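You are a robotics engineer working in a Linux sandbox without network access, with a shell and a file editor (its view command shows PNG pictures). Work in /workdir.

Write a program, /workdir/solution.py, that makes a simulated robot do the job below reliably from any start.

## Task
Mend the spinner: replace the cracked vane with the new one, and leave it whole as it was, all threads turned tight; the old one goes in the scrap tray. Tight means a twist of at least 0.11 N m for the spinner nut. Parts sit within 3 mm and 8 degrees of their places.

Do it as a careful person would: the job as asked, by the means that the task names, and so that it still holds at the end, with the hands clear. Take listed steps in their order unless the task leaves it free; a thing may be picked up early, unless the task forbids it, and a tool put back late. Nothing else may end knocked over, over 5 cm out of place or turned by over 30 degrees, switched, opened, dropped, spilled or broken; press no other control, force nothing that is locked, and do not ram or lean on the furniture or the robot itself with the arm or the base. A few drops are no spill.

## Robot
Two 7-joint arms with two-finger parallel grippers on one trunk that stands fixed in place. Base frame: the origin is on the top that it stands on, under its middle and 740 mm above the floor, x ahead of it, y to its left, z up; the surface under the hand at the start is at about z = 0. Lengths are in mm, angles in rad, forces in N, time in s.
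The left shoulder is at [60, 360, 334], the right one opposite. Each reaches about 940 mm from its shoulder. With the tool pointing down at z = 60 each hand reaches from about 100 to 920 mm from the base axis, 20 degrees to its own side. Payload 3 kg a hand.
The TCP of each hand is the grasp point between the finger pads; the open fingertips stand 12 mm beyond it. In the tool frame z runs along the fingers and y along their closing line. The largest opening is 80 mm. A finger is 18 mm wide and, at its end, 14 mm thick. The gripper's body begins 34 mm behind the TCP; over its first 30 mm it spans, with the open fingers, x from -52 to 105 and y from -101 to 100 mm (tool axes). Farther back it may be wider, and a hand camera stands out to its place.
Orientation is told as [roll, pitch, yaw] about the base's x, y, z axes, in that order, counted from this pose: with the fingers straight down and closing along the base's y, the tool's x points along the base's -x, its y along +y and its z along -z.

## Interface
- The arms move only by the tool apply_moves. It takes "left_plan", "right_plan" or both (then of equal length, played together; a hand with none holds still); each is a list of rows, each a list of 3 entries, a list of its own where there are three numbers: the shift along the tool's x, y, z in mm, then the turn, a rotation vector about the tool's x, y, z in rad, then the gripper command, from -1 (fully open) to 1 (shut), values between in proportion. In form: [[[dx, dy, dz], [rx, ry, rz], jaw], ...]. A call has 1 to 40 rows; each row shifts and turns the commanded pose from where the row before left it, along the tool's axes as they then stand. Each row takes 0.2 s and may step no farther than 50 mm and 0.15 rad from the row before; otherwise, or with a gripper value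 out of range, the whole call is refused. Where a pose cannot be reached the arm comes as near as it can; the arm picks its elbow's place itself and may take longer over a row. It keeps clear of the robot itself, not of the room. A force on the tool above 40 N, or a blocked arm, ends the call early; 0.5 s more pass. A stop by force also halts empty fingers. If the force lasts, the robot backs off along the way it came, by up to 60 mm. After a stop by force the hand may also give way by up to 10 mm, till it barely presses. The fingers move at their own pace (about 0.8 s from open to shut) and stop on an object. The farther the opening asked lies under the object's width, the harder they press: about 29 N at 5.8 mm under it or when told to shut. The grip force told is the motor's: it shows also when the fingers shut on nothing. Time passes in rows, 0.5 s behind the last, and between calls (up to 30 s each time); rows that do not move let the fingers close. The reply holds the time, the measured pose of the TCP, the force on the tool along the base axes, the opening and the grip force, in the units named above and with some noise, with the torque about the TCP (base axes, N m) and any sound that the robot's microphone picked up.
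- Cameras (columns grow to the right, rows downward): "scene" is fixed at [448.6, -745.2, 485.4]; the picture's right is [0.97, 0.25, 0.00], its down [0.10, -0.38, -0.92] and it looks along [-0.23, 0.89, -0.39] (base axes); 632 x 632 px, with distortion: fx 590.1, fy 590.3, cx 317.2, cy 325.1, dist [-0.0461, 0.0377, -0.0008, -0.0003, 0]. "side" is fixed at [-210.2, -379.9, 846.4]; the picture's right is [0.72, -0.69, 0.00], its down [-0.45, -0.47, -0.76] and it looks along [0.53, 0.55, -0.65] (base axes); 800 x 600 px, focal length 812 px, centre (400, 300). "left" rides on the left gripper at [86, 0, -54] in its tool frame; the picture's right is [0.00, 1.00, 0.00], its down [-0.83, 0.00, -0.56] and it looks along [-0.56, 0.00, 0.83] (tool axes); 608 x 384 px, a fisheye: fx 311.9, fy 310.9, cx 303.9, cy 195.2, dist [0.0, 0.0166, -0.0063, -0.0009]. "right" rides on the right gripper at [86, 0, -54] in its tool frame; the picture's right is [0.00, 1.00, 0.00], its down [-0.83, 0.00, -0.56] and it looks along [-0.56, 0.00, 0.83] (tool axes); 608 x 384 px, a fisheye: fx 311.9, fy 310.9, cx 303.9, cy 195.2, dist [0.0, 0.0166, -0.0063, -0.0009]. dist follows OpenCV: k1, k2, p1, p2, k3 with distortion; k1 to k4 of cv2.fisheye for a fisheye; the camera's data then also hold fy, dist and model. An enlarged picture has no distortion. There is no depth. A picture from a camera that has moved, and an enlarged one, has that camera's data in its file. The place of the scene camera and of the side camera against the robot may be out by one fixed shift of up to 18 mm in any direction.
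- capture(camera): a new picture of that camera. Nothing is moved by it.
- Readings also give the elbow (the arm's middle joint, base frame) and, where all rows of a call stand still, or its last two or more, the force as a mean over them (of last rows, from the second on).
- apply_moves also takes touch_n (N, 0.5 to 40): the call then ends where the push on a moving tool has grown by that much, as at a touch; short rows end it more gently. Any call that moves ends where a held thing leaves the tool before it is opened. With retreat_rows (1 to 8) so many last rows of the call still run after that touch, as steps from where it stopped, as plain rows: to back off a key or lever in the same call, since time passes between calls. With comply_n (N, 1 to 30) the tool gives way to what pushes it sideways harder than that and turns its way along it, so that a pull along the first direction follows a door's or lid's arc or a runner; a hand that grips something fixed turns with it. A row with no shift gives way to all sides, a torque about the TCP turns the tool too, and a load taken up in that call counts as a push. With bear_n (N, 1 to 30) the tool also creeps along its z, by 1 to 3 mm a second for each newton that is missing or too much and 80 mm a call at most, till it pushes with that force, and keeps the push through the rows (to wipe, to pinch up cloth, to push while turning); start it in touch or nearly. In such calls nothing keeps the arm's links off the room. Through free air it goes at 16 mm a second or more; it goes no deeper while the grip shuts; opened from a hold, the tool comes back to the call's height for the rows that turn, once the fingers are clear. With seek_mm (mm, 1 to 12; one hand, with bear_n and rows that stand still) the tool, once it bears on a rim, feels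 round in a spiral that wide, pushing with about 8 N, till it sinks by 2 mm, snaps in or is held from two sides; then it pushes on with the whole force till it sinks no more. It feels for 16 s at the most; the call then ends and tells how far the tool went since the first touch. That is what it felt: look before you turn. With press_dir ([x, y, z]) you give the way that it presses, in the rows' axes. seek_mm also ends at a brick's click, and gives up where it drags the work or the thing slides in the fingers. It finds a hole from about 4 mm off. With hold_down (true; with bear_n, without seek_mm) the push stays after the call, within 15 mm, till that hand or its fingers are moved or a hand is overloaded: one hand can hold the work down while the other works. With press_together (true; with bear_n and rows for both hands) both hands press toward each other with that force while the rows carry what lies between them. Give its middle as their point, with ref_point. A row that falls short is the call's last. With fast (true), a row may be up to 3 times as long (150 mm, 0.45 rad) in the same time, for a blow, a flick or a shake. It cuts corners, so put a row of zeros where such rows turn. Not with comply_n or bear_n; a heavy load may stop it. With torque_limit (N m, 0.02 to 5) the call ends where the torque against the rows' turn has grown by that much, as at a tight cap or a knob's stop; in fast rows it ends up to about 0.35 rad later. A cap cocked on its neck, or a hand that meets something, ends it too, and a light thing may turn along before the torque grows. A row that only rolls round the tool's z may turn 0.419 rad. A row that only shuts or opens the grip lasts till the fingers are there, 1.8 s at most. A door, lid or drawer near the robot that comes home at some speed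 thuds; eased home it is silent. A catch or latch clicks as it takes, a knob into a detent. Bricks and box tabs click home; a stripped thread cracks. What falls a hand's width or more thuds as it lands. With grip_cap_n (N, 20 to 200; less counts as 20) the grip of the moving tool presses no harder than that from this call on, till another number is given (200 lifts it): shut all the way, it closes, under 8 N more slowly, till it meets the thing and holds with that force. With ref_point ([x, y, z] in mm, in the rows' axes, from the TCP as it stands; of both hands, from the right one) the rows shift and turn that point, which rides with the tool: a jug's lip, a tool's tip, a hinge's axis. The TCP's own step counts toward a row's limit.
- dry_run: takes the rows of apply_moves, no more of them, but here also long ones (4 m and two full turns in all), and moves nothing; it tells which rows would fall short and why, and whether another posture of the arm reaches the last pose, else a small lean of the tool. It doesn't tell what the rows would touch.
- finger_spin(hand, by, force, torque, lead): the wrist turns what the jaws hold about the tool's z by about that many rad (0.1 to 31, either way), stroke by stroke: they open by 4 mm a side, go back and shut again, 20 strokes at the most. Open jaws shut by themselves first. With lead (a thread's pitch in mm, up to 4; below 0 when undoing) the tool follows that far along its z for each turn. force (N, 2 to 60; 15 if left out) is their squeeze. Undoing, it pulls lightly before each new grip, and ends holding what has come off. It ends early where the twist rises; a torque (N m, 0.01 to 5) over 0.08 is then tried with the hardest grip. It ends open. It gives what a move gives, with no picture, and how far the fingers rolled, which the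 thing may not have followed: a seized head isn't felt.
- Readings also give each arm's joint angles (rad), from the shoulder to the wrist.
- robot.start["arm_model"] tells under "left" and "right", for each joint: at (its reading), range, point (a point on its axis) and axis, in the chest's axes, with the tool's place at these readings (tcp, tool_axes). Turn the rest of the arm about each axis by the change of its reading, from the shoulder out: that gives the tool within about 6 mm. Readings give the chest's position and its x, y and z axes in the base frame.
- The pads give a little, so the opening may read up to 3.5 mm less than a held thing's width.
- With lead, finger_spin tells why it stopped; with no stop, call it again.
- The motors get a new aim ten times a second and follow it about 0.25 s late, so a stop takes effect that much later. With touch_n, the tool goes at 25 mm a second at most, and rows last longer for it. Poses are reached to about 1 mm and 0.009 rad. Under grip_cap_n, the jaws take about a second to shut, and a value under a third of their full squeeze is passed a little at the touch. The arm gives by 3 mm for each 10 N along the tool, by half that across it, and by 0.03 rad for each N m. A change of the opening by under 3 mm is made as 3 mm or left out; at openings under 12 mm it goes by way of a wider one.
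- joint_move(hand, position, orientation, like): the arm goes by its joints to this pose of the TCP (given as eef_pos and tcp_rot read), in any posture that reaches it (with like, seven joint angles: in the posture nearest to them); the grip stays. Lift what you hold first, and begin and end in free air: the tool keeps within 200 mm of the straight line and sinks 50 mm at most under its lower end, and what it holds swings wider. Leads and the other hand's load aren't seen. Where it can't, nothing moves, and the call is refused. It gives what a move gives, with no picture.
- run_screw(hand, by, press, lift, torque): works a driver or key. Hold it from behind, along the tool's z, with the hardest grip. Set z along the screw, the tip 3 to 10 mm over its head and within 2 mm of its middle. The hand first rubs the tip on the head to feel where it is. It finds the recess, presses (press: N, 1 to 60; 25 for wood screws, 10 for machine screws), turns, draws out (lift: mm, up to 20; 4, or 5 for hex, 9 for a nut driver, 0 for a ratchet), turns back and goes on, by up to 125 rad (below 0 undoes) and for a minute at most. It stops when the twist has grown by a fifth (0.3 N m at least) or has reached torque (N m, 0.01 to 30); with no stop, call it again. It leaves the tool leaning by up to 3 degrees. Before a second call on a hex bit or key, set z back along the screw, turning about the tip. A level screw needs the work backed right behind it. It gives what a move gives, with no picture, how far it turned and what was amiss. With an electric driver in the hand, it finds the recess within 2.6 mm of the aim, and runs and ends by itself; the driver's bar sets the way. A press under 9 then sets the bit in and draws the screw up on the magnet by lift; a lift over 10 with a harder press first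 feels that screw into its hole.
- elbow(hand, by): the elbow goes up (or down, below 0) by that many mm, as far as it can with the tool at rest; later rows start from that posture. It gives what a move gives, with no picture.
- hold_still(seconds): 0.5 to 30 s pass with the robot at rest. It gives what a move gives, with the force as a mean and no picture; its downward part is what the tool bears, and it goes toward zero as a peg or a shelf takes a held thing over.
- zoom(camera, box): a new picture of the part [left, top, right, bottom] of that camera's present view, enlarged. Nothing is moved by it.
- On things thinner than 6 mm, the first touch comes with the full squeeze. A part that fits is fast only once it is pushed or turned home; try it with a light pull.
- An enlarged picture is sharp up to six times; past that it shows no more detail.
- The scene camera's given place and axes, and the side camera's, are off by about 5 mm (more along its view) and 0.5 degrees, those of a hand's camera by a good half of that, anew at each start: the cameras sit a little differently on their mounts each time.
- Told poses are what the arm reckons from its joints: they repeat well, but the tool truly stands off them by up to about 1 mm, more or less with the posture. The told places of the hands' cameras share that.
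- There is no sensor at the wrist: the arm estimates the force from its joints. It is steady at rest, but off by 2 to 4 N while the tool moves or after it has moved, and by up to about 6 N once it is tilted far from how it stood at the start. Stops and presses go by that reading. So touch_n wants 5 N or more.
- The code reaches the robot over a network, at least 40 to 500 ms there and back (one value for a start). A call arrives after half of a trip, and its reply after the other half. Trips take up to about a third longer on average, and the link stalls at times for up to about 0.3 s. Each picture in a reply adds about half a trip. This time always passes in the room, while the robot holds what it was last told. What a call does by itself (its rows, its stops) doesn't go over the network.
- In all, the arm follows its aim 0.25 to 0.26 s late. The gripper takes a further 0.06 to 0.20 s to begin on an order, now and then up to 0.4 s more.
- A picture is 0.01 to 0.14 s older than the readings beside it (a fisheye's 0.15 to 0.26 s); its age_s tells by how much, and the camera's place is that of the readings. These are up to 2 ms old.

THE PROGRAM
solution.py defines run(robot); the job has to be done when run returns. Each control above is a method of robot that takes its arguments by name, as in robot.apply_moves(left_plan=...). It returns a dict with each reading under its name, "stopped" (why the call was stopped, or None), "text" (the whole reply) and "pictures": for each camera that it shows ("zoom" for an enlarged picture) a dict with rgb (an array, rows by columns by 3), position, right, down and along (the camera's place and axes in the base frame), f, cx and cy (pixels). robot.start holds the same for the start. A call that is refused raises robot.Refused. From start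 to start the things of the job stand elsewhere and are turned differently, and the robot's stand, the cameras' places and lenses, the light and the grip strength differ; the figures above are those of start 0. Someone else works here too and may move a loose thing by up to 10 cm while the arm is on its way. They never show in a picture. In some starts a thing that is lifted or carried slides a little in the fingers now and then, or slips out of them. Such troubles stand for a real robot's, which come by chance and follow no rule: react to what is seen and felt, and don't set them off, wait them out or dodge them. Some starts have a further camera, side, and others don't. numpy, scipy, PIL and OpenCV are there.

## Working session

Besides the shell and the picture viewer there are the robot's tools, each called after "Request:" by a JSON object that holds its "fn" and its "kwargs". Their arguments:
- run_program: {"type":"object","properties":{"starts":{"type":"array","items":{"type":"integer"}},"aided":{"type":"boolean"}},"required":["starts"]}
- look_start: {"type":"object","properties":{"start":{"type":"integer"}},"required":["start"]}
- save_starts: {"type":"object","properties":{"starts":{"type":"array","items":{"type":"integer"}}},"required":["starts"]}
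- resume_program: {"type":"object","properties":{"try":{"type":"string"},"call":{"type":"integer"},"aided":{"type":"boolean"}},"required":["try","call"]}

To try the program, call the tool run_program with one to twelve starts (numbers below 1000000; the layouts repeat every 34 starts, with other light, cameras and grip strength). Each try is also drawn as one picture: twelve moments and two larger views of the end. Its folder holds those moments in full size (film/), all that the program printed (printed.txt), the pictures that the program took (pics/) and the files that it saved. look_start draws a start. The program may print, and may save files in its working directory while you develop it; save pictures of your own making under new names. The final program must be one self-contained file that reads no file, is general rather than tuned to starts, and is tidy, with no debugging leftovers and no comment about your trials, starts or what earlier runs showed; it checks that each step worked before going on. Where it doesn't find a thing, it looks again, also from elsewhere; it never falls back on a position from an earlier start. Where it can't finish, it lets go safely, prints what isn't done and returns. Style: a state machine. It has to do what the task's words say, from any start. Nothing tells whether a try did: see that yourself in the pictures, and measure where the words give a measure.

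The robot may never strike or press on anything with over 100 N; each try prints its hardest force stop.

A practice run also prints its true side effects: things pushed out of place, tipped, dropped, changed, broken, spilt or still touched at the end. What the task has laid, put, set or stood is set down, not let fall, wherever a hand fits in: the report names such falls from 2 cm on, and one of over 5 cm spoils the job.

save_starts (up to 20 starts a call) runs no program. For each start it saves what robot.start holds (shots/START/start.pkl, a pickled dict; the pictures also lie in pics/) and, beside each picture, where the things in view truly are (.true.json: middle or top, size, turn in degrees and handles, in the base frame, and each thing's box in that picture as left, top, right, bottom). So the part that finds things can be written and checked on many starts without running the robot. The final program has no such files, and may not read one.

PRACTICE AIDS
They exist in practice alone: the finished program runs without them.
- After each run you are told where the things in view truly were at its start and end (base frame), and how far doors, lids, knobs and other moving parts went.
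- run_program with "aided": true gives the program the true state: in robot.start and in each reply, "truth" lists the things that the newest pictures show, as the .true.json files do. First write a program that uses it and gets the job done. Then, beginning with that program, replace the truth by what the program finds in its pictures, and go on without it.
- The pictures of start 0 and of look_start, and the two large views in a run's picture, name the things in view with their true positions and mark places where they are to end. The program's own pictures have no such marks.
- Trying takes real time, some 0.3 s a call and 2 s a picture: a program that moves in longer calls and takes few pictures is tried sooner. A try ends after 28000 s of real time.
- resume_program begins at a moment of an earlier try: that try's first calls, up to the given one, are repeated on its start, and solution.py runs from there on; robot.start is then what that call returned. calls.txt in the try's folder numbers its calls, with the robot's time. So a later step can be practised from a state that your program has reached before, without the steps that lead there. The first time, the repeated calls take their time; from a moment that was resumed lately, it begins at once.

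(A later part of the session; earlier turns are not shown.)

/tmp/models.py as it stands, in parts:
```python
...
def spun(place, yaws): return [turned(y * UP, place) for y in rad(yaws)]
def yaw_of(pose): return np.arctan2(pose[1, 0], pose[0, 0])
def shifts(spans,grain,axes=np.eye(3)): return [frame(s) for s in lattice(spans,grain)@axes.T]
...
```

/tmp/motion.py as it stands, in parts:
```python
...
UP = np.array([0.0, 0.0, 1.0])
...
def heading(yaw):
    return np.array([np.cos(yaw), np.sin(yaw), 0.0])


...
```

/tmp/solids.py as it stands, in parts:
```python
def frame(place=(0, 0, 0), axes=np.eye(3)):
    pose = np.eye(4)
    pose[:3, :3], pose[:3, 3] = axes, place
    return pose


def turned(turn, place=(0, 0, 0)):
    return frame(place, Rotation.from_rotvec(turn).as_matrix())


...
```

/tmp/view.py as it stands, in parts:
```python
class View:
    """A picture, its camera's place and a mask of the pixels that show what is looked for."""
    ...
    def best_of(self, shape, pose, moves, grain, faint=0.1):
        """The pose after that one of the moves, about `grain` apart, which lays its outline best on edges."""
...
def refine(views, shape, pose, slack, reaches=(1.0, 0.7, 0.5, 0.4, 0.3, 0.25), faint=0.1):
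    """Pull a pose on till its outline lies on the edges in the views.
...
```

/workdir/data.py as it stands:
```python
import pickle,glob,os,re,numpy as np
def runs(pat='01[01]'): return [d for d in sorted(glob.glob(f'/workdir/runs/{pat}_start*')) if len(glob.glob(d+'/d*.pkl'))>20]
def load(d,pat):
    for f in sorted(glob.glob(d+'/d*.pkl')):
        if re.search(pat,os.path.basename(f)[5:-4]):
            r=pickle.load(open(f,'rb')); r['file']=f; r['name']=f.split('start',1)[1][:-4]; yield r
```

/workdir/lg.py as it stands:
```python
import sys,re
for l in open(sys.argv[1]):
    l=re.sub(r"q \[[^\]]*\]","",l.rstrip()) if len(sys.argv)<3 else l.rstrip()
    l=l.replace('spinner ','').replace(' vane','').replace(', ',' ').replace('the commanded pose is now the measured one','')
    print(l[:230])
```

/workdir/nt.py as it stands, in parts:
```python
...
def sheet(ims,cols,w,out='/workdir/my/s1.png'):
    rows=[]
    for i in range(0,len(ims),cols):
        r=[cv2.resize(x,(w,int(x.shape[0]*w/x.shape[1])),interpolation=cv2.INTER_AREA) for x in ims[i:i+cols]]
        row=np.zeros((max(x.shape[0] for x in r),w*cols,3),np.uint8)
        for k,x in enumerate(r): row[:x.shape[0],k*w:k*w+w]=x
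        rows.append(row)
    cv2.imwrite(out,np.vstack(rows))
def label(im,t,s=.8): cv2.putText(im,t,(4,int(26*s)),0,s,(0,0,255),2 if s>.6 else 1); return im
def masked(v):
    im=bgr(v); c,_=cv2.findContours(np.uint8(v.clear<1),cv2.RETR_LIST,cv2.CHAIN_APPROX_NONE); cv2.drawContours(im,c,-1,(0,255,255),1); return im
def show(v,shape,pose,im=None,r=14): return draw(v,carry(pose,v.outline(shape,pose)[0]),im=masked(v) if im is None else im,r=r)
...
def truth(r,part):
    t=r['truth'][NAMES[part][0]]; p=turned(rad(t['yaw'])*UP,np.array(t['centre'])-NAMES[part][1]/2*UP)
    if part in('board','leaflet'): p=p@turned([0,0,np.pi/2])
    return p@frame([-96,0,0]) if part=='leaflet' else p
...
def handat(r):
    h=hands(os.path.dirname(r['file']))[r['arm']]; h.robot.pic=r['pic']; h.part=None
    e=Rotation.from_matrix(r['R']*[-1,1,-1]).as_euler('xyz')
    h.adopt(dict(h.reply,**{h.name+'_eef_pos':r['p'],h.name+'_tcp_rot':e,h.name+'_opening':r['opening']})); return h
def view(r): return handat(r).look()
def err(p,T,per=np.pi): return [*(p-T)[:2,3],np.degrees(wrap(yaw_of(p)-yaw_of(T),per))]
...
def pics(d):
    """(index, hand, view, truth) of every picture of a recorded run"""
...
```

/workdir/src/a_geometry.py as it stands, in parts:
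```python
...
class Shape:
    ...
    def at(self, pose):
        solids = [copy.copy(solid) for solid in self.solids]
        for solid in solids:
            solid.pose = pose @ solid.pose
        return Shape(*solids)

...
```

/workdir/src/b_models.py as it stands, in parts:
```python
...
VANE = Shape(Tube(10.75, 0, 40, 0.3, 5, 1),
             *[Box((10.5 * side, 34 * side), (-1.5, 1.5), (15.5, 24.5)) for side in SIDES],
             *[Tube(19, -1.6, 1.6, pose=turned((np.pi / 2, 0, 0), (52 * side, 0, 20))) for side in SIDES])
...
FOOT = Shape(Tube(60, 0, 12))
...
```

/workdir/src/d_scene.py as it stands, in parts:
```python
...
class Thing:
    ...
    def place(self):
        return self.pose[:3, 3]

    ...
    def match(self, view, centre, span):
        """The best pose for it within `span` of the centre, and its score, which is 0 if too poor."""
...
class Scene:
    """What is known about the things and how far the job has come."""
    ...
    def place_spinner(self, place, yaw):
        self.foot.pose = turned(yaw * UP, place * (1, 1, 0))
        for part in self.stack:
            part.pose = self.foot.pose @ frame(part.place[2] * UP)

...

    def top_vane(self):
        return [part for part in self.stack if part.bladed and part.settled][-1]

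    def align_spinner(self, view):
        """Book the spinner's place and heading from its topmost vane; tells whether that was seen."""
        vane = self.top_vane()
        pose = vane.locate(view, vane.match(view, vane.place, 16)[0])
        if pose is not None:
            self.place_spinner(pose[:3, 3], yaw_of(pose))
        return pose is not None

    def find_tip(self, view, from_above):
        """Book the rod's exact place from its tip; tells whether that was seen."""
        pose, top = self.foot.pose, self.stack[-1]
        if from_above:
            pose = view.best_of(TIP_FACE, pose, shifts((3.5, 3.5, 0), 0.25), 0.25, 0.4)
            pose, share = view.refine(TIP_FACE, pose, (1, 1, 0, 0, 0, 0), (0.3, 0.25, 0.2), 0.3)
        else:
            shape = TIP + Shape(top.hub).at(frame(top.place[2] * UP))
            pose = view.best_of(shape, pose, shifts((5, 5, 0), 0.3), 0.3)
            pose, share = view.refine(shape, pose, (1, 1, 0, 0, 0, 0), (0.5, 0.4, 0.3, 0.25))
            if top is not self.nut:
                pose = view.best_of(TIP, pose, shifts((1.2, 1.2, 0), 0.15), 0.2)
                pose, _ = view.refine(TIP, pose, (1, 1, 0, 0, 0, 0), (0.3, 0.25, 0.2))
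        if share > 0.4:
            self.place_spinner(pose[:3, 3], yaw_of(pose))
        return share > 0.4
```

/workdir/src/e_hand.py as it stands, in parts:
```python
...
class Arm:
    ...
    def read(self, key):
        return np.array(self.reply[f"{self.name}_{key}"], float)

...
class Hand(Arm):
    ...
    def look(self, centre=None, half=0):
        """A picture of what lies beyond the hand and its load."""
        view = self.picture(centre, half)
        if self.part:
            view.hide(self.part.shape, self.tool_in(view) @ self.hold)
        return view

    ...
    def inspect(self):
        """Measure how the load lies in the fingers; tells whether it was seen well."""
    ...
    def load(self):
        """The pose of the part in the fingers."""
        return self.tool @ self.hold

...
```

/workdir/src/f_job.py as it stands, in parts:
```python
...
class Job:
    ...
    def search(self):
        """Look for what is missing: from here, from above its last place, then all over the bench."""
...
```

```bash
cd /workdir && cat > n4.py <<'E'
from nt import *
import sys
d=sys.argv[1]; idx=[int(a) for a in sys.argv[2:]]
ims=[]
for i,h,v,r in pics(d):
    if i in idx: ims.append(label(masked(v),str(i)))
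sheet(ims,2 if len(ims)<5 else 3,760 if len(ims)<5 else 520)
E
rm -f my/s1.png; python3 n4.py runs/013_start0 13 43 184 188; python3 lg.py runs/013_start0/log.txt | sed -n '/== grasp nut/,/== lift nut/p' | cut -c1-200; tail -3 runs/013_start0/calls.txt; ls -la --time-style=full-iso runs/013_start0 | head
```

```text
== grasp nut
#15 15.9 r [261.1 120.6 254.6] [0.002 -0.002 2.044] F [0.6 -0.7 0.6] M -0.08 o 39.9 
#16 18.0 r [261.0 120.8 214.0] [0.002 -0.002 2.044] F [0.1 0.2 0.2] M 0.02 o 39.9 
#17 19.0 r [261.2 120.9 214.0] [0.002 -0.002 2.044] F [0.6 0.6 0.3] M 0.0 o 24.3 
== unscrew nut
#18 21.1 r [261.5 121.0 214.0] [0.002 -0.002 2.279] F [0.5 0.3 -0.3] M -0.04 o 24.3 
      >> nut [260 123 208 -50 0]
#19 22.9 r [261.2 121.9 214.8] [-0.004 0.004 -1.814] F [1.7 2.5 0.7] M -0.06 o 24.3 
      >> green [261 121 170 -63 0]; thrust washer [261 121 194 -63 0]; nut [261 121 208 76 0]
#20 29.7 r [259.8 120.0 215.7] [-0.004 0.0 -1.813] F [-2.1 -1.5 1.4] M 0.07 o 24.3 
      >> foot [260 122 108 -61 0]; red [260 122 62 -61 0]; low spacer [260 122 89 -61 0]; spacer [260 122 143 -61 0]; green [260 122 170 -61 0]; nut [260 122 209 3 0]; cracked [260 122 116 -61 0]
#21 36.3 r [259.8 119.9 216.5] [-0.002 0.004 -1.815] F [-2.8 -1.0 1.7] M 0.07 o 24.3 
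      >> nut [260 122 210 -70 0]
#22 43.3 r [260.3 120.2 217.2] [-0.004 0.002 -1.817] F [-1.6 -3.3 2.3] M -0.01 o 24.3 
      >> nut [260 122 211 -142 0]
#23 50.0 r [259.8 120.3 218.1] [-0.002 0.003 -1.812] F [-0.1 -2.8 1.6] M 0.12 o 24.3 
      >> nut [260 122 211 146 0]
#24 56.6 r [260.1 120.4 218.8] [-0.004 -0.003 -1.814] F [-0.9 -3.4 3.1] M 0.0 o 24.3 
      >> nut [260 122 212 74 0]
#25 63.1 r [260.0 120.4 219.6] [-0.002 0.0 -1.817] F [-2.8 -1.7 1.8] M 0.15 o 24.3 
      >> nut [260 122 213 2 0]
#26 70.5 r [260.2 119.9 220.1] [-0.002 0.0 -1.815] F [-0.5 -2.4 1.2] M 0.14 o 24.3 
      >> thrust washer [261 122 194 -61 0]; nut [260 122 214 -70 0]
#27 77.2 r [260.4 120.2 220.5] [-0.002 -0.004 -1.813] F [-1.9 -1.8 -0.2] M 0.02 o 24.3 
      >> nut [261 122 214 -143 0]
#28 82.6 r [260.4 120.9 221.1] [0.001 -0.004 0.823] F [-0.2 -1.5 0.7] M 0.02 o 24.3 
      >> nut [260 121 214 -66 0]
   @29 inspect nut True [260.1 120.7 205.9] y-62.9 t0.6 ERR [0.1 -0.3 -1.1] hold [0.4 0.1 15.2] sh [0.88]
== lift nut
282 339.7 s apply_moves
283 339.8 s zoom
284 342.8 s apply_moves
total 34064
drwxr-xr-x  4 agent agent     4096 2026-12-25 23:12:31.501993487 +0000 .
drwxr-xr-x 46 agent agent     4096 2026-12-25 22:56:13.113957728 +0000 ..
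-rw-r--r--  1 agent agent     5981 1970-01-01 00:00:00.000000000 +0000 calls.txt
drwxr-xr-x  2 agent agent     4096 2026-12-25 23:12:31.465993486 +0000 film
-rw-r--r--  1 agent agent  1136918 1970-01-01 00:00:00.000000000 +0000 film.png
-rw-r--r--  1 agent agent    42801 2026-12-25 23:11:53.301992091 +0000 log.txt
drwxr-xr-x  2 agent agent     4096 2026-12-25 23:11:49.101809862 +0000 pics
-rw-r--r--  1 agent agent     1068 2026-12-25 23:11:53.301992091 +0000 printed.txt
-rw-r--r--  1 agent agent 33600977 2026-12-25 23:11:53.301992091 +0000 rec.pkl
```

View /workdir/my/s1.png

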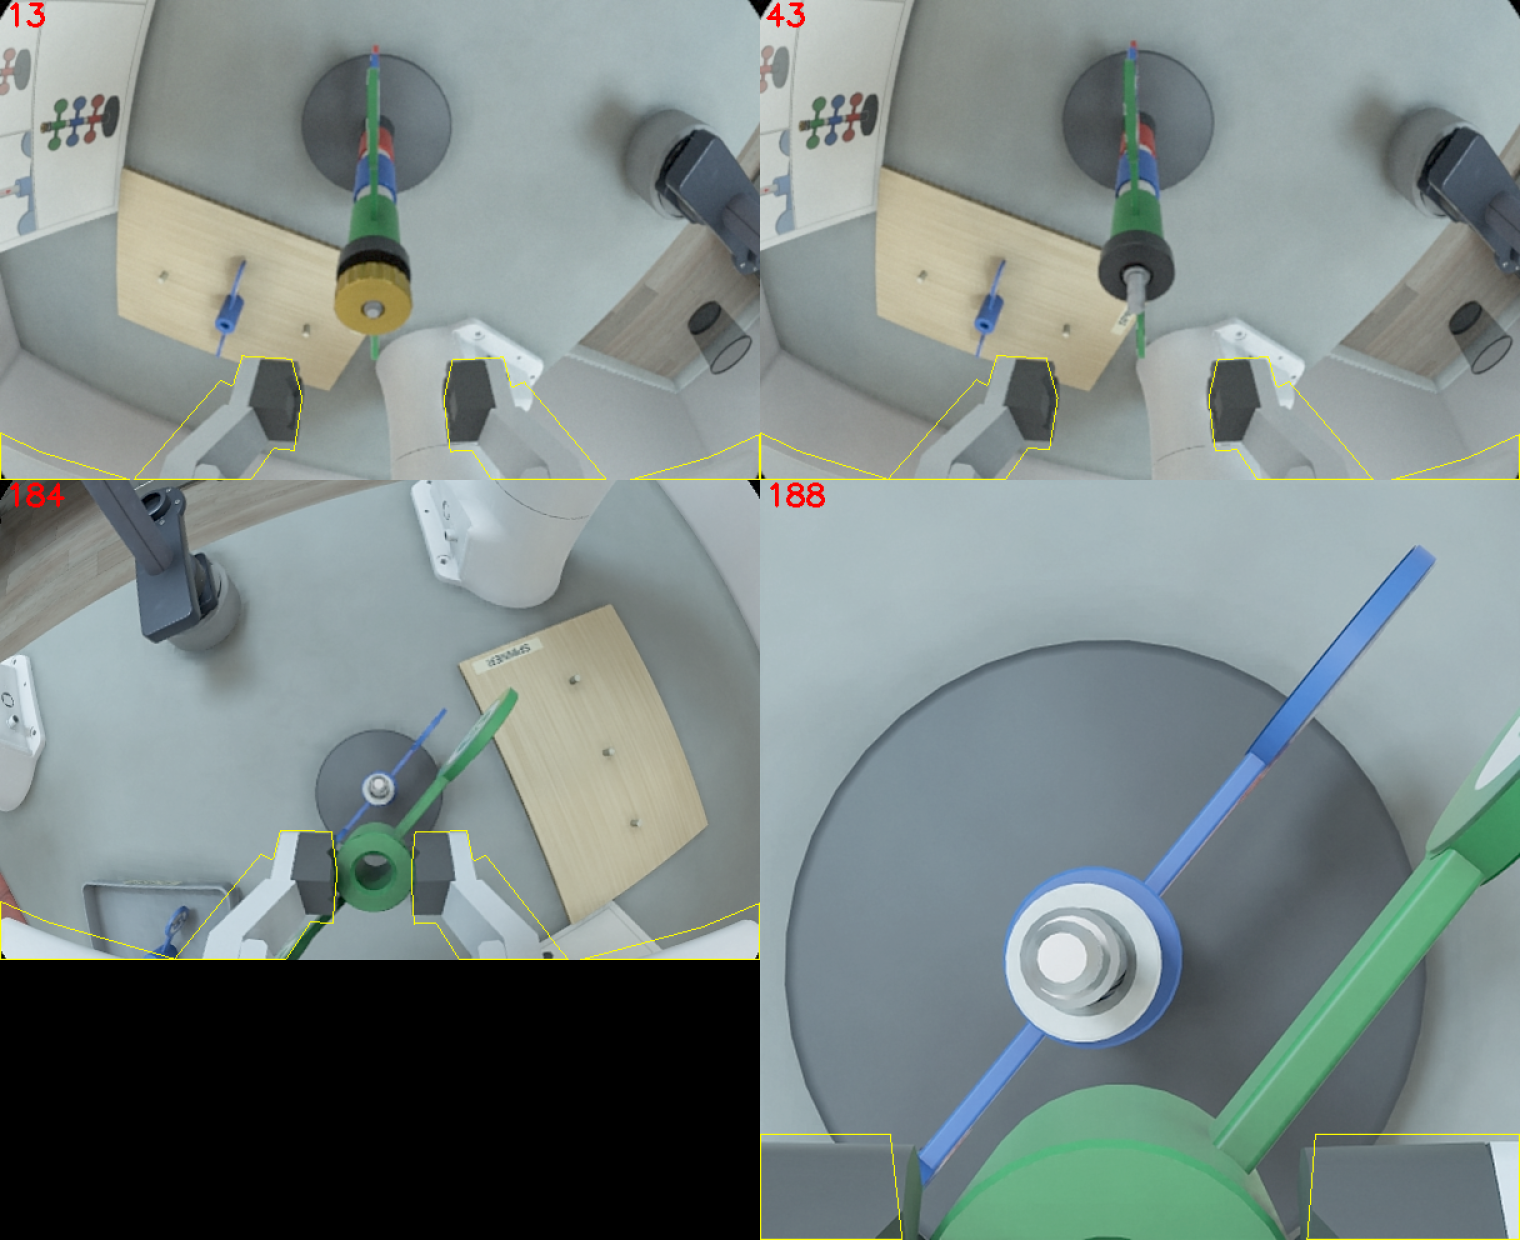

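```bash
cd /workdir && python3 - <<'E'
p='src/d_scene.py'; s=open(p).read()
a=s.index('    def top_vane(self):'); b=s.index('    def find_tip(self')
s=s[:a]+'''    def align_spinner(self, view):
        """Book the spinner's place from its foot and its heading from its topmost vane, if they are seen."""
        foot, score = self.foot.match(view, self.foot.place, 30)
        vane = [part for part in self.stack if part.bladed and part.settled][-1]
        poses = spun(foot @ frame(vane.seat * UP), np.arange(-90, 90, 2))
        contrast, pose = view.search(VANE, vane.hue, poses, 4, 1)[0]
        shape = sum((part.shape.at(frame(part.place[2] * UP)) for part in self.stack), FOOT)
        pose, share = view.refine(shape, frame(foot[:3, 3], pose[:3, :3]), (2, 2, 0, 0, 0, 0.03), (2, 1.4, 1, 0.7, 0.5))
        self.dbg = score, contrast, share
        seen = score and contrast > 0.1 and share > 0.4
        if seen:
            self.place_spinner(pose[:3, 3], yaw_of(pose))
        return seen

'''+s[b:]
open(p,'w').write(s)
E
cat > n5.py <<'E'
from nt import *
import sys
orf=View.refine; last=[]
def rf(s,*a,**k):
    r=orf(s,*a,**k); last.append(r[1]); return r
View.refine=rf
rng=np.random.default_rng(0)
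def scene_from(r,h):
    sc=Scene(); F=truth(r,'foot'); sc.stack=[]
    for k in('red','cracked','new','spacer','green','washer','nut'):
        p=getattr(sc,k); T=truth(r,k)
        if norm((T-F)[:2,3])<3 and abs(T[2,3]-p.seat)<6: p.pose=T; sc.stack.append(p)
    return sc,F
res={}
for d in runs()[int(sys.argv[1])::2]:
    R=list(load(d,'.'))
    for i,r in enumerate(R):
        tag=r['name'].split('_',1)[1]
        if not tag.startswith('full_') or 'carried' in tag: continue
        h=handat(r); sc,F=scene_from(r,h); part=getattr(sc,tag.split('_')[-1])
        if 'beside' not in tag and part not in sc.stack: continue
        if 'beside' in tag: h.part=part; h.hold=inv(h.tool)@truth(r,tag.split('_')[-1])
        v=h.look(); sc.place_spinner(F[:3,3]+[*rng.uniform(-8,8,2),0],yaw_of(F)+rng.uniform(-1,1))
        t=time.time(); ok=sc.align_spinner(v); t=time.time()-t
        res.setdefault(tag,[]).append([*err(sc.foot.pose,F),*sc.dbg,t])
        if not ok or norm(res[tag][-1][:2])>4 or abs(res[tag][-1][2])>1.5: print(r['name'],ok,np.round(res[tag][-1],2))
for k,a in res.items():
    a=np.array(a); print(k.ljust(20),len(a),'rms',np.sqrt((a[:,:3]**2).mean(0)).round(2),'max',np.abs(a[:,:3]).max(0).round(1),'min',a[:,3:6].min(0).round(2),'t',a[:,6].mean().round(1))
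E
(python3 n5.py 0 > o1.txt 2>&1 & python3 n5.py 1 > o2.txt 2>&1; wait); cat o1.txt o2.txt
```

```text
0/d088_full_beside_nut False [ 7.69  2.97 17.24  0.41  0.53  0.4   0.77]
17/d088_full_beside_nut False [  4.74  -4.31 -51.33   0.38   0.57   0.33   0.79]
full_nut             9 rms [0.9  0.76 0.54] max [1.6 1.3 1. ] min [0.31 0.44 0.51] t 0.9
full_washer          9 rms [1.23 0.78 0.49] max [2.  1.5 1. ] min [0.36 0.44 0.43] t 0.7
full_green           9 rms [0.73 1.04 0.43] max [1.5 1.9 0.9] min [0.3  0.44 0.64] t 0.7
full_spacer          8 rms [0.98 0.89 0.39] max [1.5 1.7 0.7] min [0.36 0.27 0.64] t 0.5
full_cracked         7 rms [0.87 0.98 0.41] max [1.4 1.7 0.8] min [0.36 0.43 0.76] t 0.4
full_beside_new      7 rms [1.01 1.39 0.26] max [2.  2.2 0.3] min [0.4  0.55 0.79] t 0.3
full_beside_spacer   7 rms [0.62 0.91 0.49] max [1.1 1.5 1. ] min [0.39 0.64 0.68] t 0.4
full_beside_green    7 rms [1.06 1.38 0.41] max [1.9 1.8 0.9] min [0.37 0.43 0.67] t 0.5
full_beside_washer   6 rms [1.61 0.65 0.45] max [2.2 1.  0.6] min [0.37 0.62 0.56] t 0.7
full_beside_nut      6 rms [ 3.73  2.51 22.11] max [ 7.7  4.3 51.3] min [0.38 0.31 0.33] t 0.7
12/d058_full_beside_spacer True [-0.61 -0.46  3.09  0.35  0.61  0.71  0.43]
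12/d068_full_beside_green True [-0.73 -0.48  2.74  0.34  0.46  0.65  0.47]
12/d078_full_beside_washer True [2.17 1.49 1.56 0.33 0.68 0.55 0.66]
12/d088_full_beside_nut False [ 7.69  2.97 17.24  0.2   0.17  0.19  0.76]
19/d058_full_beside_spacer True [0.12 0.03 9.04 0.38 0.67 0.68 0.44]
19/d068_full_beside_green True [0.34 0.14 9.07 0.34 0.45 0.74 0.5 ]
19/d088_full_beside_nut False [  4.74  -4.31 -51.33   0.28   0.42   0.25   0.82]
10/d078_full_beside_washer False [ 4.13  0.2  49.17  0.2   0.55  0.27  0.65]
10/d088_full_beside_nut False [ -6.94   5.46 -49.65   0.16   0.21   0.17   0.72]
6/d030_full_spacer True [ 3.73 -2.08 -0.19  0.44  0.27  0.65  0.45]
full_nut             9 rms [0.84 0.81 0.29] max [1.3 1.8 0.6] min [0.32 0.45 0.65] t 0.8
full_washer          9 rms [1.09 0.89 0.16] max [1.9 2.1 0.3] min [0.33 0.44 0.55] t 0.7
full_green           9 rms [1.15 0.8  0.33] max [2.4 1.7 0.7] min [0.28 0.46 0.67] t 0.7
full_spacer          9 rms [1.73 0.98 0.25] max [3.7 2.1 0.5] min [0.32 0.23 0.65] t 0.5
full_cracked         9 rms [0.97 0.71 0.32] max [1.4 1.2 0.6] min [0.35 0.45 0.74] t 0.4
full_beside_new      9 rms [1.3  0.93 0.27] max [3.  1.8 0.5] min [0.36 0.55 0.78] t 0.3
full_beside_spacer   9 rms [0.99 0.68 3.2 ] max [2.3 1.3 9. ] min [0.35 0.61 0.64] t 0.4
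full_beside_green    9 rms [1.19 0.74 3.18] max [2.6 1.6 9.1] min [0.34 0.4  0.65] t 0.5
full_beside_washer   9 rms [ 1.95  0.84 16.41] max [ 4.1  1.5 49.2] min [0.2  0.55 0.27] t 0.6
full_beside_nut      9 rms [ 3.85  2.76 24.5 ] max [ 7.7  5.5 51.3] min [0.16 0.17 0.17] t 0.7
```

```bash
cd /workdir && cat > n6.py <<'E'
exec(open('n5.py').read().split('res={}')[0])
ims=[]
for nm in ['010_start0/d088','010_start17/d088','010_start12/d088','011_start10/d078','011_start10/d088','011_start6/d030']:
    d='/workdir/runs/'+nm.split('/')[0]
    r=[r for r in load(d,'full') if nm in r['file']][0]; tag=r['name'].split('_',1)[1]
    h=handat(r); sc,F=scene_from(r,h); part=getattr(sc,tag.split('_')[-1])
    if 'beside' in tag: h.part=part; h.hold=inv(h.tool)@truth(r,tag.split('_')[-1])
    v=h.look(); shape = sum((part.shape.at(frame(part.place[2] * UP)) for part in sc.stack), FOOT)
    print([p.name for p in sc.stack])
    ims.append(label(show(v,shape,F,r=10),nm))
sheet(ims,2,760)
E
rm -f my/s1.png; python3 n6.py
```

```text
['red vane', 'new vane', 'spacer', 'green vane', 'washer']
['red vane', 'new vane', 'spacer', 'green vane', 'washer']
['red vane', 'new vane', 'spacer', 'green vane', 'washer']
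['red vane', 'new vane', 'spacer', 'green vane']
['red vane', 'new vane', 'spacer', 'green vane', 'washer']
['red vane', 'cracked vane', 'spacer']
```

View /workdir/my/s1.png

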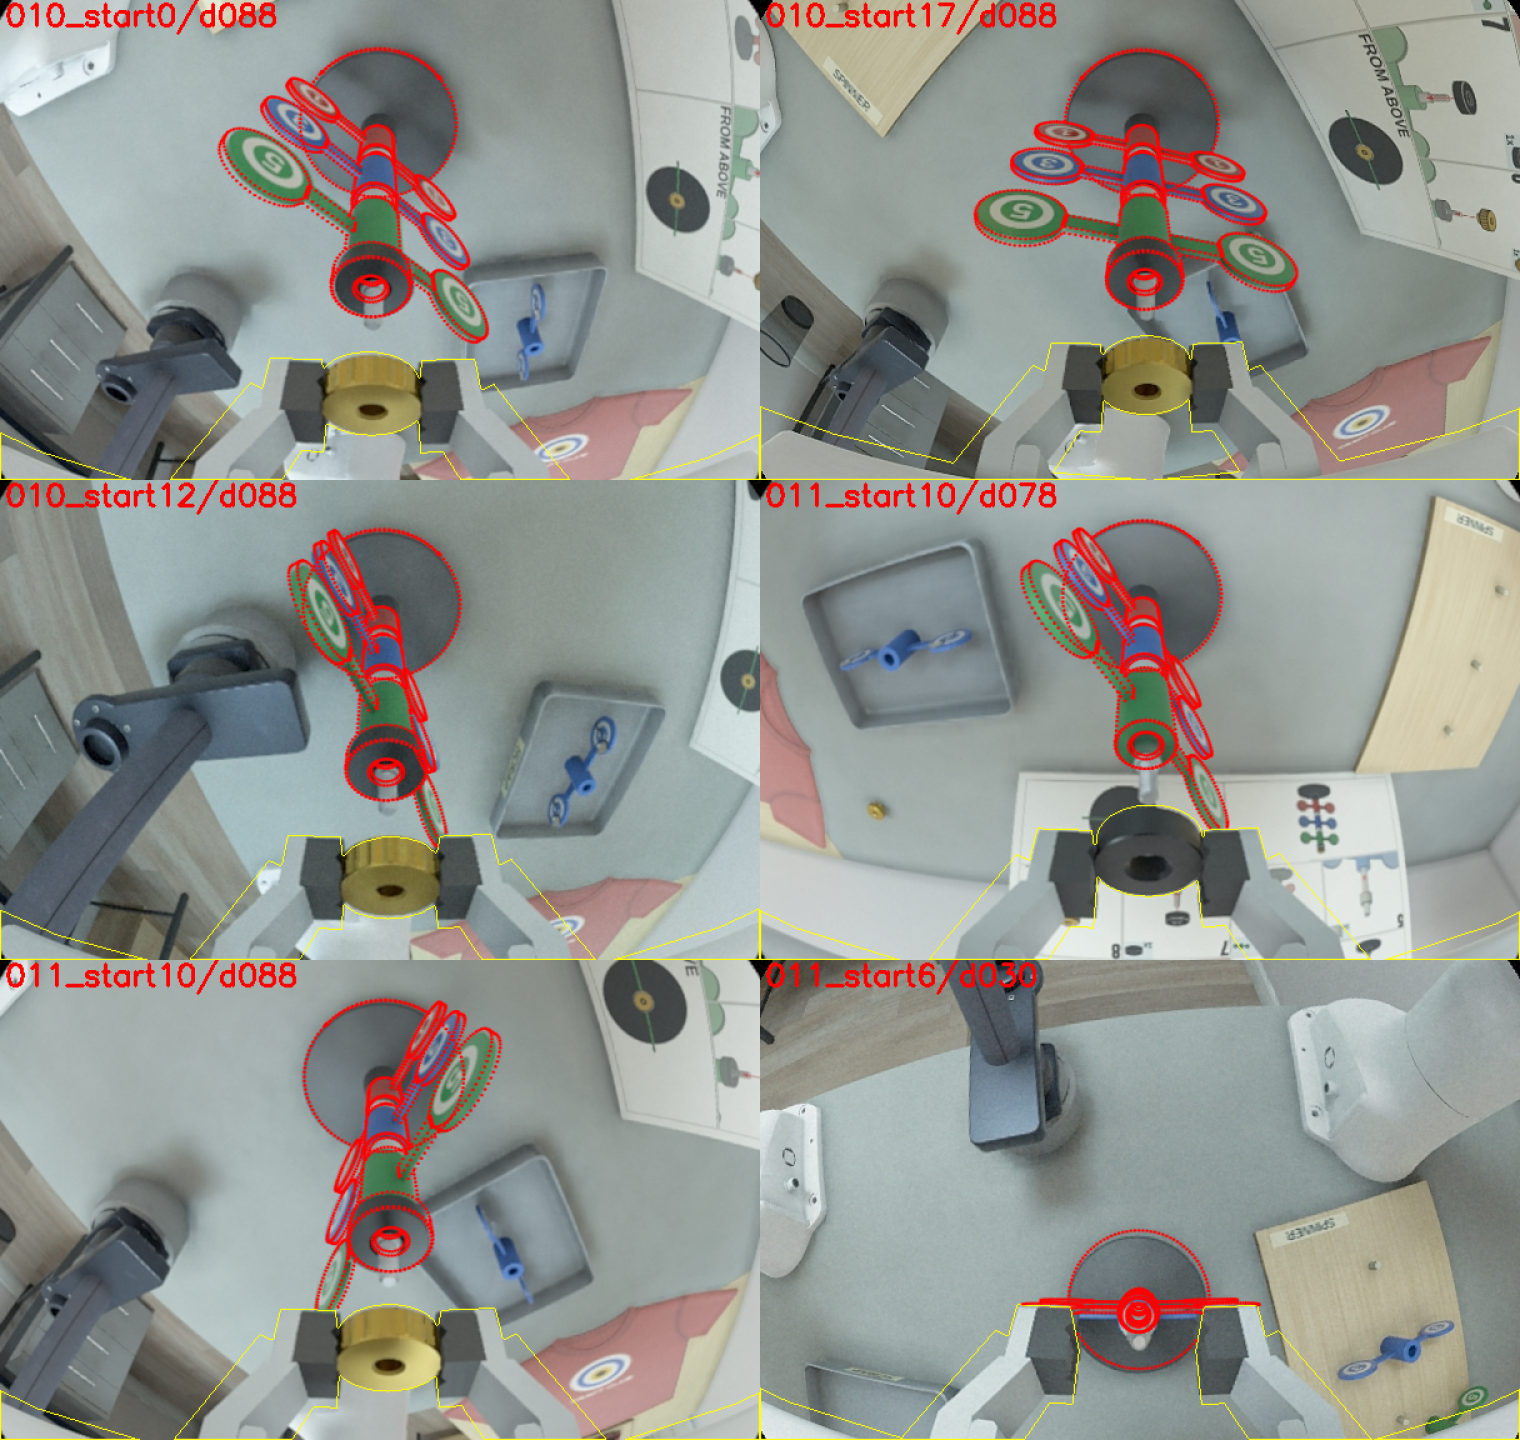

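```bash
cd /workdir && python3 - <<'E'
p='src/d_scene.py'; s=open(p).read()
s=s.replace('''poses, 4, 1)[0]''','''poses, 8, 1)[0]''')
s=s.replace('''        pose, share = view.refine(shape, frame(foot[:3, 3], pose[:3, :3]), (2, 2, 0, 0, 0, 0.03), (2, 1.4, 1, 0.7, 0.5))
''','''        pose = view.best_of(shape, frame(foot[:3, 3], pose[:3, :3]), shifts((9, 9, 0), 0.75), 0.75)
        pose, share = view.refine(shape, pose, (2, 2, 0, 0, 0, 0.03), (1.4, 1, 0.7, 0.5))
''')
open(p,'w').write(s)
E
(python3 n5.py 0 > o1.txt 2>&1 & python3 n5.py 1 > o2.txt 2>&1; wait); cat o1.txt o2.txt; python3 - <<'E'
from nt import *
for r in load('/workdir/runs/011_start6','.*_(spacer|green)'): print(r['name'],r['pic'].get('age_s'),r['pic']['position'],r['p'])
E
```

```text
full_nut             9 rms [0.71 0.58 0.44] max [1.2 1.2 1. ] min [0.31 0.44 0.55] t 0.9
full_washer          9 rms [0.91 0.73 0.37] max [1.3 1.4 0.7] min [0.36 0.44 0.54] t 0.8
full_green           9 rms [0.46 0.89 0.41] max [0.8 1.4 1. ] min [0.3  0.44 0.7 ] t 0.7
full_spacer          8 rms [0.94 0.75 0.39] max [1.5 1.4 0.7] min [0.36 0.27 0.67] t 0.5
full_cracked         7 rms [0.85 0.97 0.39] max [1.3 1.7 0.7] min [0.36 0.43 0.76] t 0.5
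full_beside_new      7 rms [0.96 1.35 0.25] max [1.8 2.2 0.3] min [0.4  0.55 0.79] t 0.3
full_beside_spacer   7 rms [0.54 0.74 0.55] max [0.6 1.  1. ] min [0.39 0.64 0.69] t 0.5
full_beside_green    7 rms [0.88 1.15 0.41] max [1.6 1.8 0.8] min [0.37 0.43 0.65] t 0.5
full_beside_washer   6 rms [1.28 0.49 0.46] max [1.7 0.7 0.8] min [0.37 0.62 0.58] t 0.7
full_beside_nut      6 rms [0.6  0.85 0.27] max [1.1 1.6 0.4] min [0.38 0.32 0.6 ] t 0.8
12/d058_full_beside_spacer True [-0.44 -0.49  3.11  0.35  0.61  0.73  0.44]
12/d068_full_beside_green True [-0.83 -0.55  2.79  0.34  0.46  0.62  0.5 ]
12/d088_full_beside_nut False [ 7.69  2.97 17.24  0.2   0.21  0.23  0.83]
19/d058_full_beside_spacer True [ 0.02 -0.2   8.97  0.38  0.67  0.68  0.44]
19/d068_full_beside_green True [0.08 0.35 9.12 0.34 0.45 0.74 0.49]
10/d088_full_beside_nut False [ -6.94   5.46 -49.65   0.16   0.26   0.32   0.78]
6/d088_full_beside_nut True [-0.55 -1.52  1.57  0.57  0.34  0.65  0.71]
full_nut             9 rms [0.79 0.79 0.31] max [1.2 1.8 0.6] min [0.32 0.45 0.64] t 0.9
full_washer          9 rms [1.08 0.75 0.2 ] max [1.8 1.8 0.3] min [0.33 0.44 0.64] t 0.8
full_green           9 rms [1.04 0.6  0.37] max [2.2 1.  0.7] min [0.28 0.46 0.7 ] t 0.7
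full_spacer          9 rms [1.66 0.89 0.29] max [3.5 1.7 0.5] min [0.32 0.23 0.67] t 0.5
full_cracked         9 rms [0.88 0.68 0.33] max [1.3 1.2 0.5] min [0.35 0.45 0.72] t 0.5
full_beside_new      9 rms [1.24 0.92 0.27] max [2.8 1.8 0.5] min [0.36 0.55 0.78] t 0.3
full_beside_spacer   9 rms [0.87 0.61 3.19] max [2.2 1.1 9. ] min [0.35 0.61 0.68] t 0.5
full_beside_green    9 rms [1.   0.74 3.2 ] max [2.2 1.6 9.1] min [0.34 0.4  0.62] t 0.5
full_beside_washer   9 rms [1.22 0.7  0.56] max [1.9 1.6 0.9] min [0.2  0.59 0.55] t 0.7
full_beside_nut      9 rms [ 3.51  2.37 17.53] max [ 7.7  5.5 49.7] min [0.16 0.21 0.23] t 0.8
6/d023_full_green 0.202 [178.6  75.  350.1] [200.3  71.  250.6]
6/d024_hover_green 0.209 [178.6  75.1 350.1] [200.3  71.  250.6]
6/d025_at_green 0.217 [180.   74.9 290.5] [201.6  71.1 190.9]
6/d026_held_green 0.197 [179.3  74.9 371.8] [201.3  71.1 272.2]
6/d027_full_carried_green 0.224 [388.3 356.1 185.1] [409.8 363.4  85.4]
6/d028_carried_green 0.197 [388.2 356.1 185.2] [409.8 363.4  85.4]
6/d029_put_green 0.194 [387.3 355.8 200. ] [408.6 363.2 100.6]
6/d030_full_spacer 0.218 [180.7  74.1 350. ] [201.4  70.4 250.1]
6/d031_hover_spacer 0.215 [180.3  74.2 350.3] [201.4  70.4 250.1]
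6/d032_at_spacer 0.208 [180.7  74.3 252.1] [202.6  70.5 152.5]
6/d033_held_spacer 0.218 [180.5  75.7 347.1] [202.4  71.  247.7]
6/d034_full_carried_spacer 0.212 [322.  237.  160.7] [343.8 242.8  61. ]
6/d035_carried_spacer 0.195 [322.1 237.2 160.2] [343.8 242.8  61. ]
6/d036_put_spacer 0.209 [321.7 237.6 175.3] [343.5 242.2  75.8]
6/d054_full_spacer 0.214 [322.3 237.5 174.9] [343.2 242.9  74.5]
6/d055_hover_spacer 0.211 [322.1 237.4 174.9] [343.2 242.9  74.5]
6/d056_at_spacer 0.192 [321.7 237.2 125.2] [343.5 241.9  25.4]
6/d057_held_spacer 0.21 [322.6 236.3 155.6] [344.  241.7  55.9]
6/d058_full_beside_spacer 0.204 [208.5  70.  347.4] [230.5  66.3 247.8]
6/d059_beside_spacer 0.211 [208.4  70.  347.5] [230.5  66.3 247.8]
6/d060_carried_spacer 0.194 [208.5  70.1 347.6] [230.5  66.3 247.8]
6/d061_aligned_spacer 0.2 [179.3  74.3 338.6] [201.8  70.7 239. ]
6/d062_on_spacer 0.204 [179.7  74.2 252.2] [201.6  70.3 152.5]
6/d063_fitted_spacer 0.208 [178.6  74.3 349.5] [200.9  70.8 249.6]
6/d064_full_green 0.222 [390.8 354.4 198.8] [410.9 361.8  99.7]
6/d065_hover_green 0.195 [390.6 354.5 198.7] [410.9 361.8  99.7]
6/d066_at_green 0.224 [389.7 354.2 149.4] [410.4 361.9  49.7]
6/d067_held_green 0.195 [389.8 355.1 179.1] [410.9 361.8  79.3]
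6/d068_full_beside_green 0.199 [208.3  69.3 372.9] [230.5  65.9 273.2]
6/d069_beside_green 0.216 [208.4  69.4 372.9] [230.5  65.9 273.2]
6/d070_carried_green 0.199 [208.4  69.5 372.9] [230.5  65.9 273.2]
6/d071_aligned_green 0.195 [179.2  75.  361.3] [201.5  71.7 261.7]
6/d072_on_green 0.202 [180.2  74.9 290.2] [202.3  70.7 190.3]
6/d073_fitted_green 0.22 [178.8  74.  349.8] [201.1  70.8 250.4]
```

```bash
cd /workdir && python3 - <<'E'
p='src/d_scene.py'; s=open(p).read()
a=s.index('    def align_spinner(self'); b=s.index('    def find_tip(self')
s=s[:a]+'''    def align_spinner(self, view):
        """Book the spinner's place and heading; tells whether it was seen near its booked place."""
        vane = [part for part in self.stack if part.bladed and part.settled][-1]
        _, pose = view.search(VANE, vane.hue, spun(vane.pose, np.arange(-90, 90, 2)), 10, 1)[0]
        shape = sum((part.shape.at(frame(part.place[2] * UP)) for part in self.stack), FOOT)
        pose = view.best_of(shape, frame(self.foot.place, pose[:3, :3]), shifts((10, 10, 0), 0.75), 0.75)
        pose, share = view.refine(shape, pose, (2, 2, 0, 0, 0, 0.03), (1.4, 1, 0.7, 0.5))
        self.dbg = _, share
        if share > 0.45:
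            self.place_spinner(pose[:3, 3], yaw_of(pose))
        return share > 0.45

'''+s[b:]
open(p,'w').write(s)
s=open('n5.py').read()
s=s.replace("        if not ok or","        a=rng.uniform(0,7); sc.place_spinner(F[:3,3]+rng.uniform(15,60)*heading(a),yaw_of(F)); sc.align_spinner(v); res[tag][-1].append(sc.dbg[1]*(norm((sc.foot.pose-F)[:2,3])>4))\n        if res[tag][-1][-1]>.45: print('FALSE',r['name'],res[tag][-1][-1],np.round(err(sc.foot.pose,F),1))\n        if not ok or")
s=s.replace("a[:,3:6].min(0).round(2),'t',a[:,6].mean().round(1)","a[:,3:5].min(0).round(2),'t',a[:,5].mean().round(1),'false',a[:,6].max().round(2)")
open('n5.py','w').write(s)
E
(python3 n5.py 0 > o1.txt 2>&1 & python3 n5.py 1 > o2.txt 2>&1; wait); cat o1.txt o2.txt
```

```text
FALSE 1/d030_full_spacer 0.47805456702253857 [ 6.7 -1.7  0.1]
FALSE 3/d048_full_beside_new 0.6334586466165414 [-2.5 -3.9  0.3]
FALSE 7/d048_full_beside_new 0.48674242424242425 [ -2.  -10.1   0.3]
FALSE 7/d068_full_beside_green 0.5033039647577092 [2.  7.3 0.3]
full_nut             9 rms [0.59 0.56 0.31] max [1.  1.1 0.6] min [0.44 0.58] t 1.0 false 0.29
full_washer          9 rms [0.96 0.77 0.43] max [1.3 1.4 0.7] min [0.39 0.52] t 0.9 false 0.31
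full_green           9 rms [0.52 0.88 0.36] max [0.8 1.4 0.8] min [0.46 0.72] t 0.7 false 0.32
full_spacer          8 rms [0.85 0.79 0.39] max [1.3 1.5 0.6] min [0.27 0.64] t 0.6 false 0.48
full_cracked         7 rms [0.88 0.93 0.48] max [1.3 1.7 0.9] min [0.46 0.76] t 0.5 false 0.38
full_beside_new      7 rms [0.94 1.32 0.3 ] max [1.9 2.2 0.4] min [0.54 0.79] t 0.4 false 0.63
full_beside_spacer   7 rms [0.51 0.71 0.51] max [0.7 0.9 1. ] min [0.62 0.67] t 0.5 false 0.36
full_beside_green    7 rms [0.83 1.21 0.46] max [1.6 1.8 0.8] min [0.43 0.63] t 0.6 false 0.5
full_beside_washer   6 rms [1.39 0.5  0.46] max [1.7 0.8 0.9] min [0.63 0.52] t 0.8 false 0.36
full_beside_nut      6 rms [0.55 0.56 0.4 ] max [1.  0.8 0.8] min [0.33 0.55] t 0.8 false 0.21
12/d058_full_beside_spacer True [-0.51 -0.41  2.58  0.62  0.72  0.47  0.32]
12/d068_full_beside_green True [-1.18 -0.42  2.63  0.45  0.54  0.58  0.15]
19/d058_full_beside_spacer True [-0.1   0.01  9.14  0.68  0.68  0.53  0.27]
FALSE 19/d068_full_beside_green 0.45871559633027525 [43.8 42.2 -5.8]
19/d068_full_beside_green True [0.04 0.37 9.15 0.44 0.74 0.63 0.46]
FALSE 9/d030_full_spacer 0.460880195599022 [ 6.2 -0.2  0.2]
FALSE 13/d023_full_green 0.45185185185185184 [ 0.7 -6.9  0. ]
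FALSE 15/d030_full_spacer 0.46938775510204084 [-3.3  2.9  0.3]
FALSE 6/d030_full_spacer 0.45956873315363883 [ 6.6 -0.2  0.1]
FALSE 8/d037_full_cracked 0.46522781774580335 [19.1 45.6 -0.2]
full_nut             9 rms [0.8  0.75 0.5 ] max [1.3 1.7 1. ] min [0.45 0.64] t 1.0 false 0.32
full_washer          9 rms [1.07 0.77 0.26] max [1.8 1.6 0.4] min [0.43 0.64] t 0.8 false 0.35
full_green           9 rms [0.89 0.67 0.36] max [1.8 1.1 0.5] min [0.45 0.66] t 0.7 false 0.45
full_spacer          9 rms [1.55 0.79 0.54] max [3.  1.3 1. ] min [0.22 0.57] t 0.5 false 0.47
full_cracked         9 rms [0.91 0.7  0.39] max [1.4 1.1 0.7] min [0.45 0.74] t 0.5 false 0.47
full_beside_new      9 rms [1.18 0.96 0.27] max [2.6 1.8 0.6] min [0.55 0.8 ] t 0.4 false 0.4
full_beside_spacer   9 rms [0.86 0.6  3.2 ] max [2.1 1.  9.1] min [0.62 0.68] t 0.5 false 0.36
full_beside_green    9 rms [1.1  0.8  3.19] max [2.4 1.8 9.1] min [0.41 0.54] t 0.5 false 0.46
full_beside_washer   9 rms [1.15 0.67 0.45] max [1.9 1.5 0.8] min [0.61 0.55] t 0.8 false 0.27
full_beside_nut      9 rms [0.82 1.14 0.56] max [1.6 2.1 1.1] min [0.33 0.53] t 0.8 false 0.28
```

```bash
cd /workdir && python3 - <<'E'
p='src/d_scene.py'; s=open(p).read()
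s=s.replace("        self.dbg = _, share\n","").replace("share > 0.45:","share > 0.48:").replace("return share > 0.45","return share > 0.48")
open(p,'w').write(s)
E
cat > n7.py <<'E'
exec(open('n5.py').read().split('res={}')[0])
res={}
for d in runs()[int(sys.argv[1])::2]:
    R=list(load(d,'.'))
    for i,r in enumerate(R):
        tag=r['name'].split('_',1)[1]
        if not tag.startswith('beside_'): continue
        k=tag.split('_')[-1]; r2=R[i+1]
        h=handat(r); sc,F=scene_from(r,h); part=getattr(sc,k)
        h.part=part; h.hold=inv(h.tool)@truth(r,k)
        v=h.look(); sc.place_spinner(F[:3,3]+[*rng.uniform(-2,2,2),0],yaw_of(F))
        ok=sc.find_tip(v,h.tilt>.3); s1=last[-1 if h.tilt>.3 else -2]
        hold=h.hold@frame(rng.uniform(-1,1,3)); h=handat(r2); h.part=part; h.hold=hold; ok2=h.inspect(); s2=last[-1]
        e1=(sc.foot.pose-F)[:3,3]; e2=(h.load-truth(r2,k))[:3,3]; Rz=turned(h.yaw*UP)[:3,:3]
        res.setdefault(tag,[]).append([*(e1@Rz)[:2],*(e2@Rz),*((e1-e2)@Rz)[:2],s1,s2])
        if not(ok and ok2) or norm(res[tag][-1][5:7])>1.6: print(r['name'],ok,ok2,np.round(res[tag][-1],2))
for k,a in res.items():
    a=np.array(a); print(k.ljust(14),len(a),'mean',a[:,:7].mean(0).round(1),'sd',a[:,:7].std(0).round(2),'min',a[:,7:].min(0).round(2))
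E
(python3 n7.py 0 > o1.txt 2>&1 & python3 n7.py 1 > o2.txt 2>&1; wait); cat o1.txt o2.txt
```

```text
0/d049_beside_new True False [ 0.72 -0.38 -1.1   0.76  0.63  1.81 -1.14  1.    0.48]
17/d049_beside_new True False [-0.24 -0.48  0.56 -0.86  0.3  -0.8   0.38  0.57  0.48]
17/d059_beside_spacer True False [-0.16 -0.44  0.19  0.83 -0.95 -0.35 -1.27  0.9   0.39]
17/d069_beside_green True False [-0.05 -0.62  1.07 -0.46 -0.28 -1.12 -0.17  0.75  0.45]
17/d089_beside_nut True True [-1.24  0.47  0.54  0.34  0.42 -1.77  0.13  0.57  0.96]
2/d069_beside_green True False [ 0.17  0.55  0.14  0.82 -0.4   0.03 -0.28  0.65  0.42]
11/d049_beside_new True False [ 0.67  0.81 -0.55 -0.74 -0.79  1.22  1.55  0.65  0.42]
11/d069_beside_green True False [ 0.65  0.91 -0.54  1.22 -0.08  1.19 -0.32  0.65  0.48]
14/d059_beside_spacer True False [ 0.39  0.46  0.82 -0.91  0.64 -0.43  1.37  0.8   0.24]
14/d089_beside_nut True True [-0.06  0.73  1.33 -0.13 -0.43 -1.39  0.86  0.69  0.84]
3/d059_beside_spacer True False [ 0.12 -0.08  0.13 -0.93 -0.48 -0.01  0.85  1.    0.39]
7/d049_beside_new True False [-0.51 -0.2  -0.73 -0.68 -0.19  0.22  0.48  0.72  0.46]
7/d059_beside_spacer True False [-0.08 -0.31 -0.41 -0.52  0.66  0.33  0.22  0.65  0.33]
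beside_new     7 mean [ 0.2  0.2 -0.3 -0.2  0.1  0.6  0.4] sd [0.43 0.54 0.54 0.61 0.83 0.8  0.8 ] min [0.57 0.42]
beside_spacer  7 mean [ 0.2  0.2  0.1 -0.4  0.3  0.1  0.5] sd [0.2  0.55 0.4  0.56 0.73 0.4  0.85] min [0.65 0.24]
beside_green   7 mean [0.3 0.2 0.  0.1 0.5 0.3 0.1] sd [0.24 0.55 0.57 0.66 0.67 0.73 0.47] min [0.62 0.42]
beside_washer  6 mean [ 0.  -0.1  0.3  0.1  0.2 -0.3 -0.2] sd [0.53 0.36 0.49 0.54 0.52 0.73 0.71] min [0.54 0.81]
beside_nut     6 mean [ 0.1  0.3  0.5  0.3 -0.1 -0.4  0.1] sd [0.79 0.69 0.73 0.38 0.47 1.06 0.59] min [0.57 0.84]
12/d059_beside_spacer True False [-0.14  0.45  0.26 -0.39  0.87 -0.41  0.83  0.98  0.35]
19/d049_beside_new True False [ 0.46  0.87  0.43 -0.94  0.3   0.03  1.81  0.42  0.45]
19/d069_beside_green True False [ 0.53  1.32  0.91 -0.72 -0.28 -0.39  2.05  0.48  0.4 ]
9/d049_beside_new True False [ 0.57  0.17 -0.71 -0.92 -0.33  1.28  1.09  0.78  0.43]
9/d059_beside_spacer True False [ 0.2   0.15 -0.35 -0.72 -0.9   0.55  0.87  0.9   0.34]
9/d079_beside_washer True True [-1.15  0.35  0.72  0.31 -0.61 -1.87  0.04  0.6   0.75]
10/d069_beside_green True True [ 0.06  0.7  -0.2  -1.    1.1   0.26  1.7   0.57  0.75]
13/d063_beside_spacer True False [ 0.62  0.21 -0.85 -0.93  0.46  1.47  1.14  1.    0.4 ]
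13/d073_beside_green True False [ 0.4   0.39 -0.8  -1.54 -0.48  1.2   1.93  0.85  0.48]
15/d059_beside_spacer True False [-0.32 -0.33  0.24 -0.58 -0.42 -0.56  0.25  0.88  0.36]
4/d049_beside_new True False [ 0.46 -0.46  0.25  0.86 -0.45  0.2  -1.32  0.68  0.5 ]
4/d079_beside_washer True False [-0.81  0.16 -0.36 -2.02  0.02 -0.45  2.18  0.65  0.29]
6/d049_beside_new True False [ 1.21  0.06  0.86 -0.91  0.5   0.35  0.98  0.95  0.45]
6/d069_beside_green True False [ 1.57  0.48  0.13 -0.82  0.16  1.44  1.3   0.95  0.48]
6/d079_beside_washer True True [ 1.35  0.17 -0.33 -0.05  0.06  1.68  0.22  0.65  0.87]
8/d059_beside_spacer True False [-0.73  0.03 -0.02  0.86  0.49 -0.71 -0.83  0.52  0.37]
beside_new     9 mean [ 0.3  0.2 -0.  -0.3  0.7  0.3  0.5] sd [0.55 0.42 0.48 0.6  0.83 0.49 0.9 ] min [0.42 0.43]
beside_spacer  9 mean [ 0.2  0.3 -0.  -0.1  0.2  0.2  0.4] sd [0.55 0.4  0.44 0.56 0.79 0.65 0.62] min [0.5  0.34]
beside_green   9 mean [ 0.2  0.3 -0.  -0.5  0.9  0.2  0.8] sd [0.64 0.49 0.7  0.62 1.07 0.67 0.99] min [0.48 0.4 ]
beside_washer  9 mean [ 0.1  0.2  0.   0.  -0.2  0.1  0.2] sd [0.72 0.45 0.6  0.81 0.56 0.92 0.86] min [0.5  0.29]
beside_nut     9 mean [ 0.5  0.3  0.2  0.1 -0.1  0.3  0.1] sd [0.47 0.54 0.35 0.48 0.45 0.48 0.65] min [0.55 0.87]
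```

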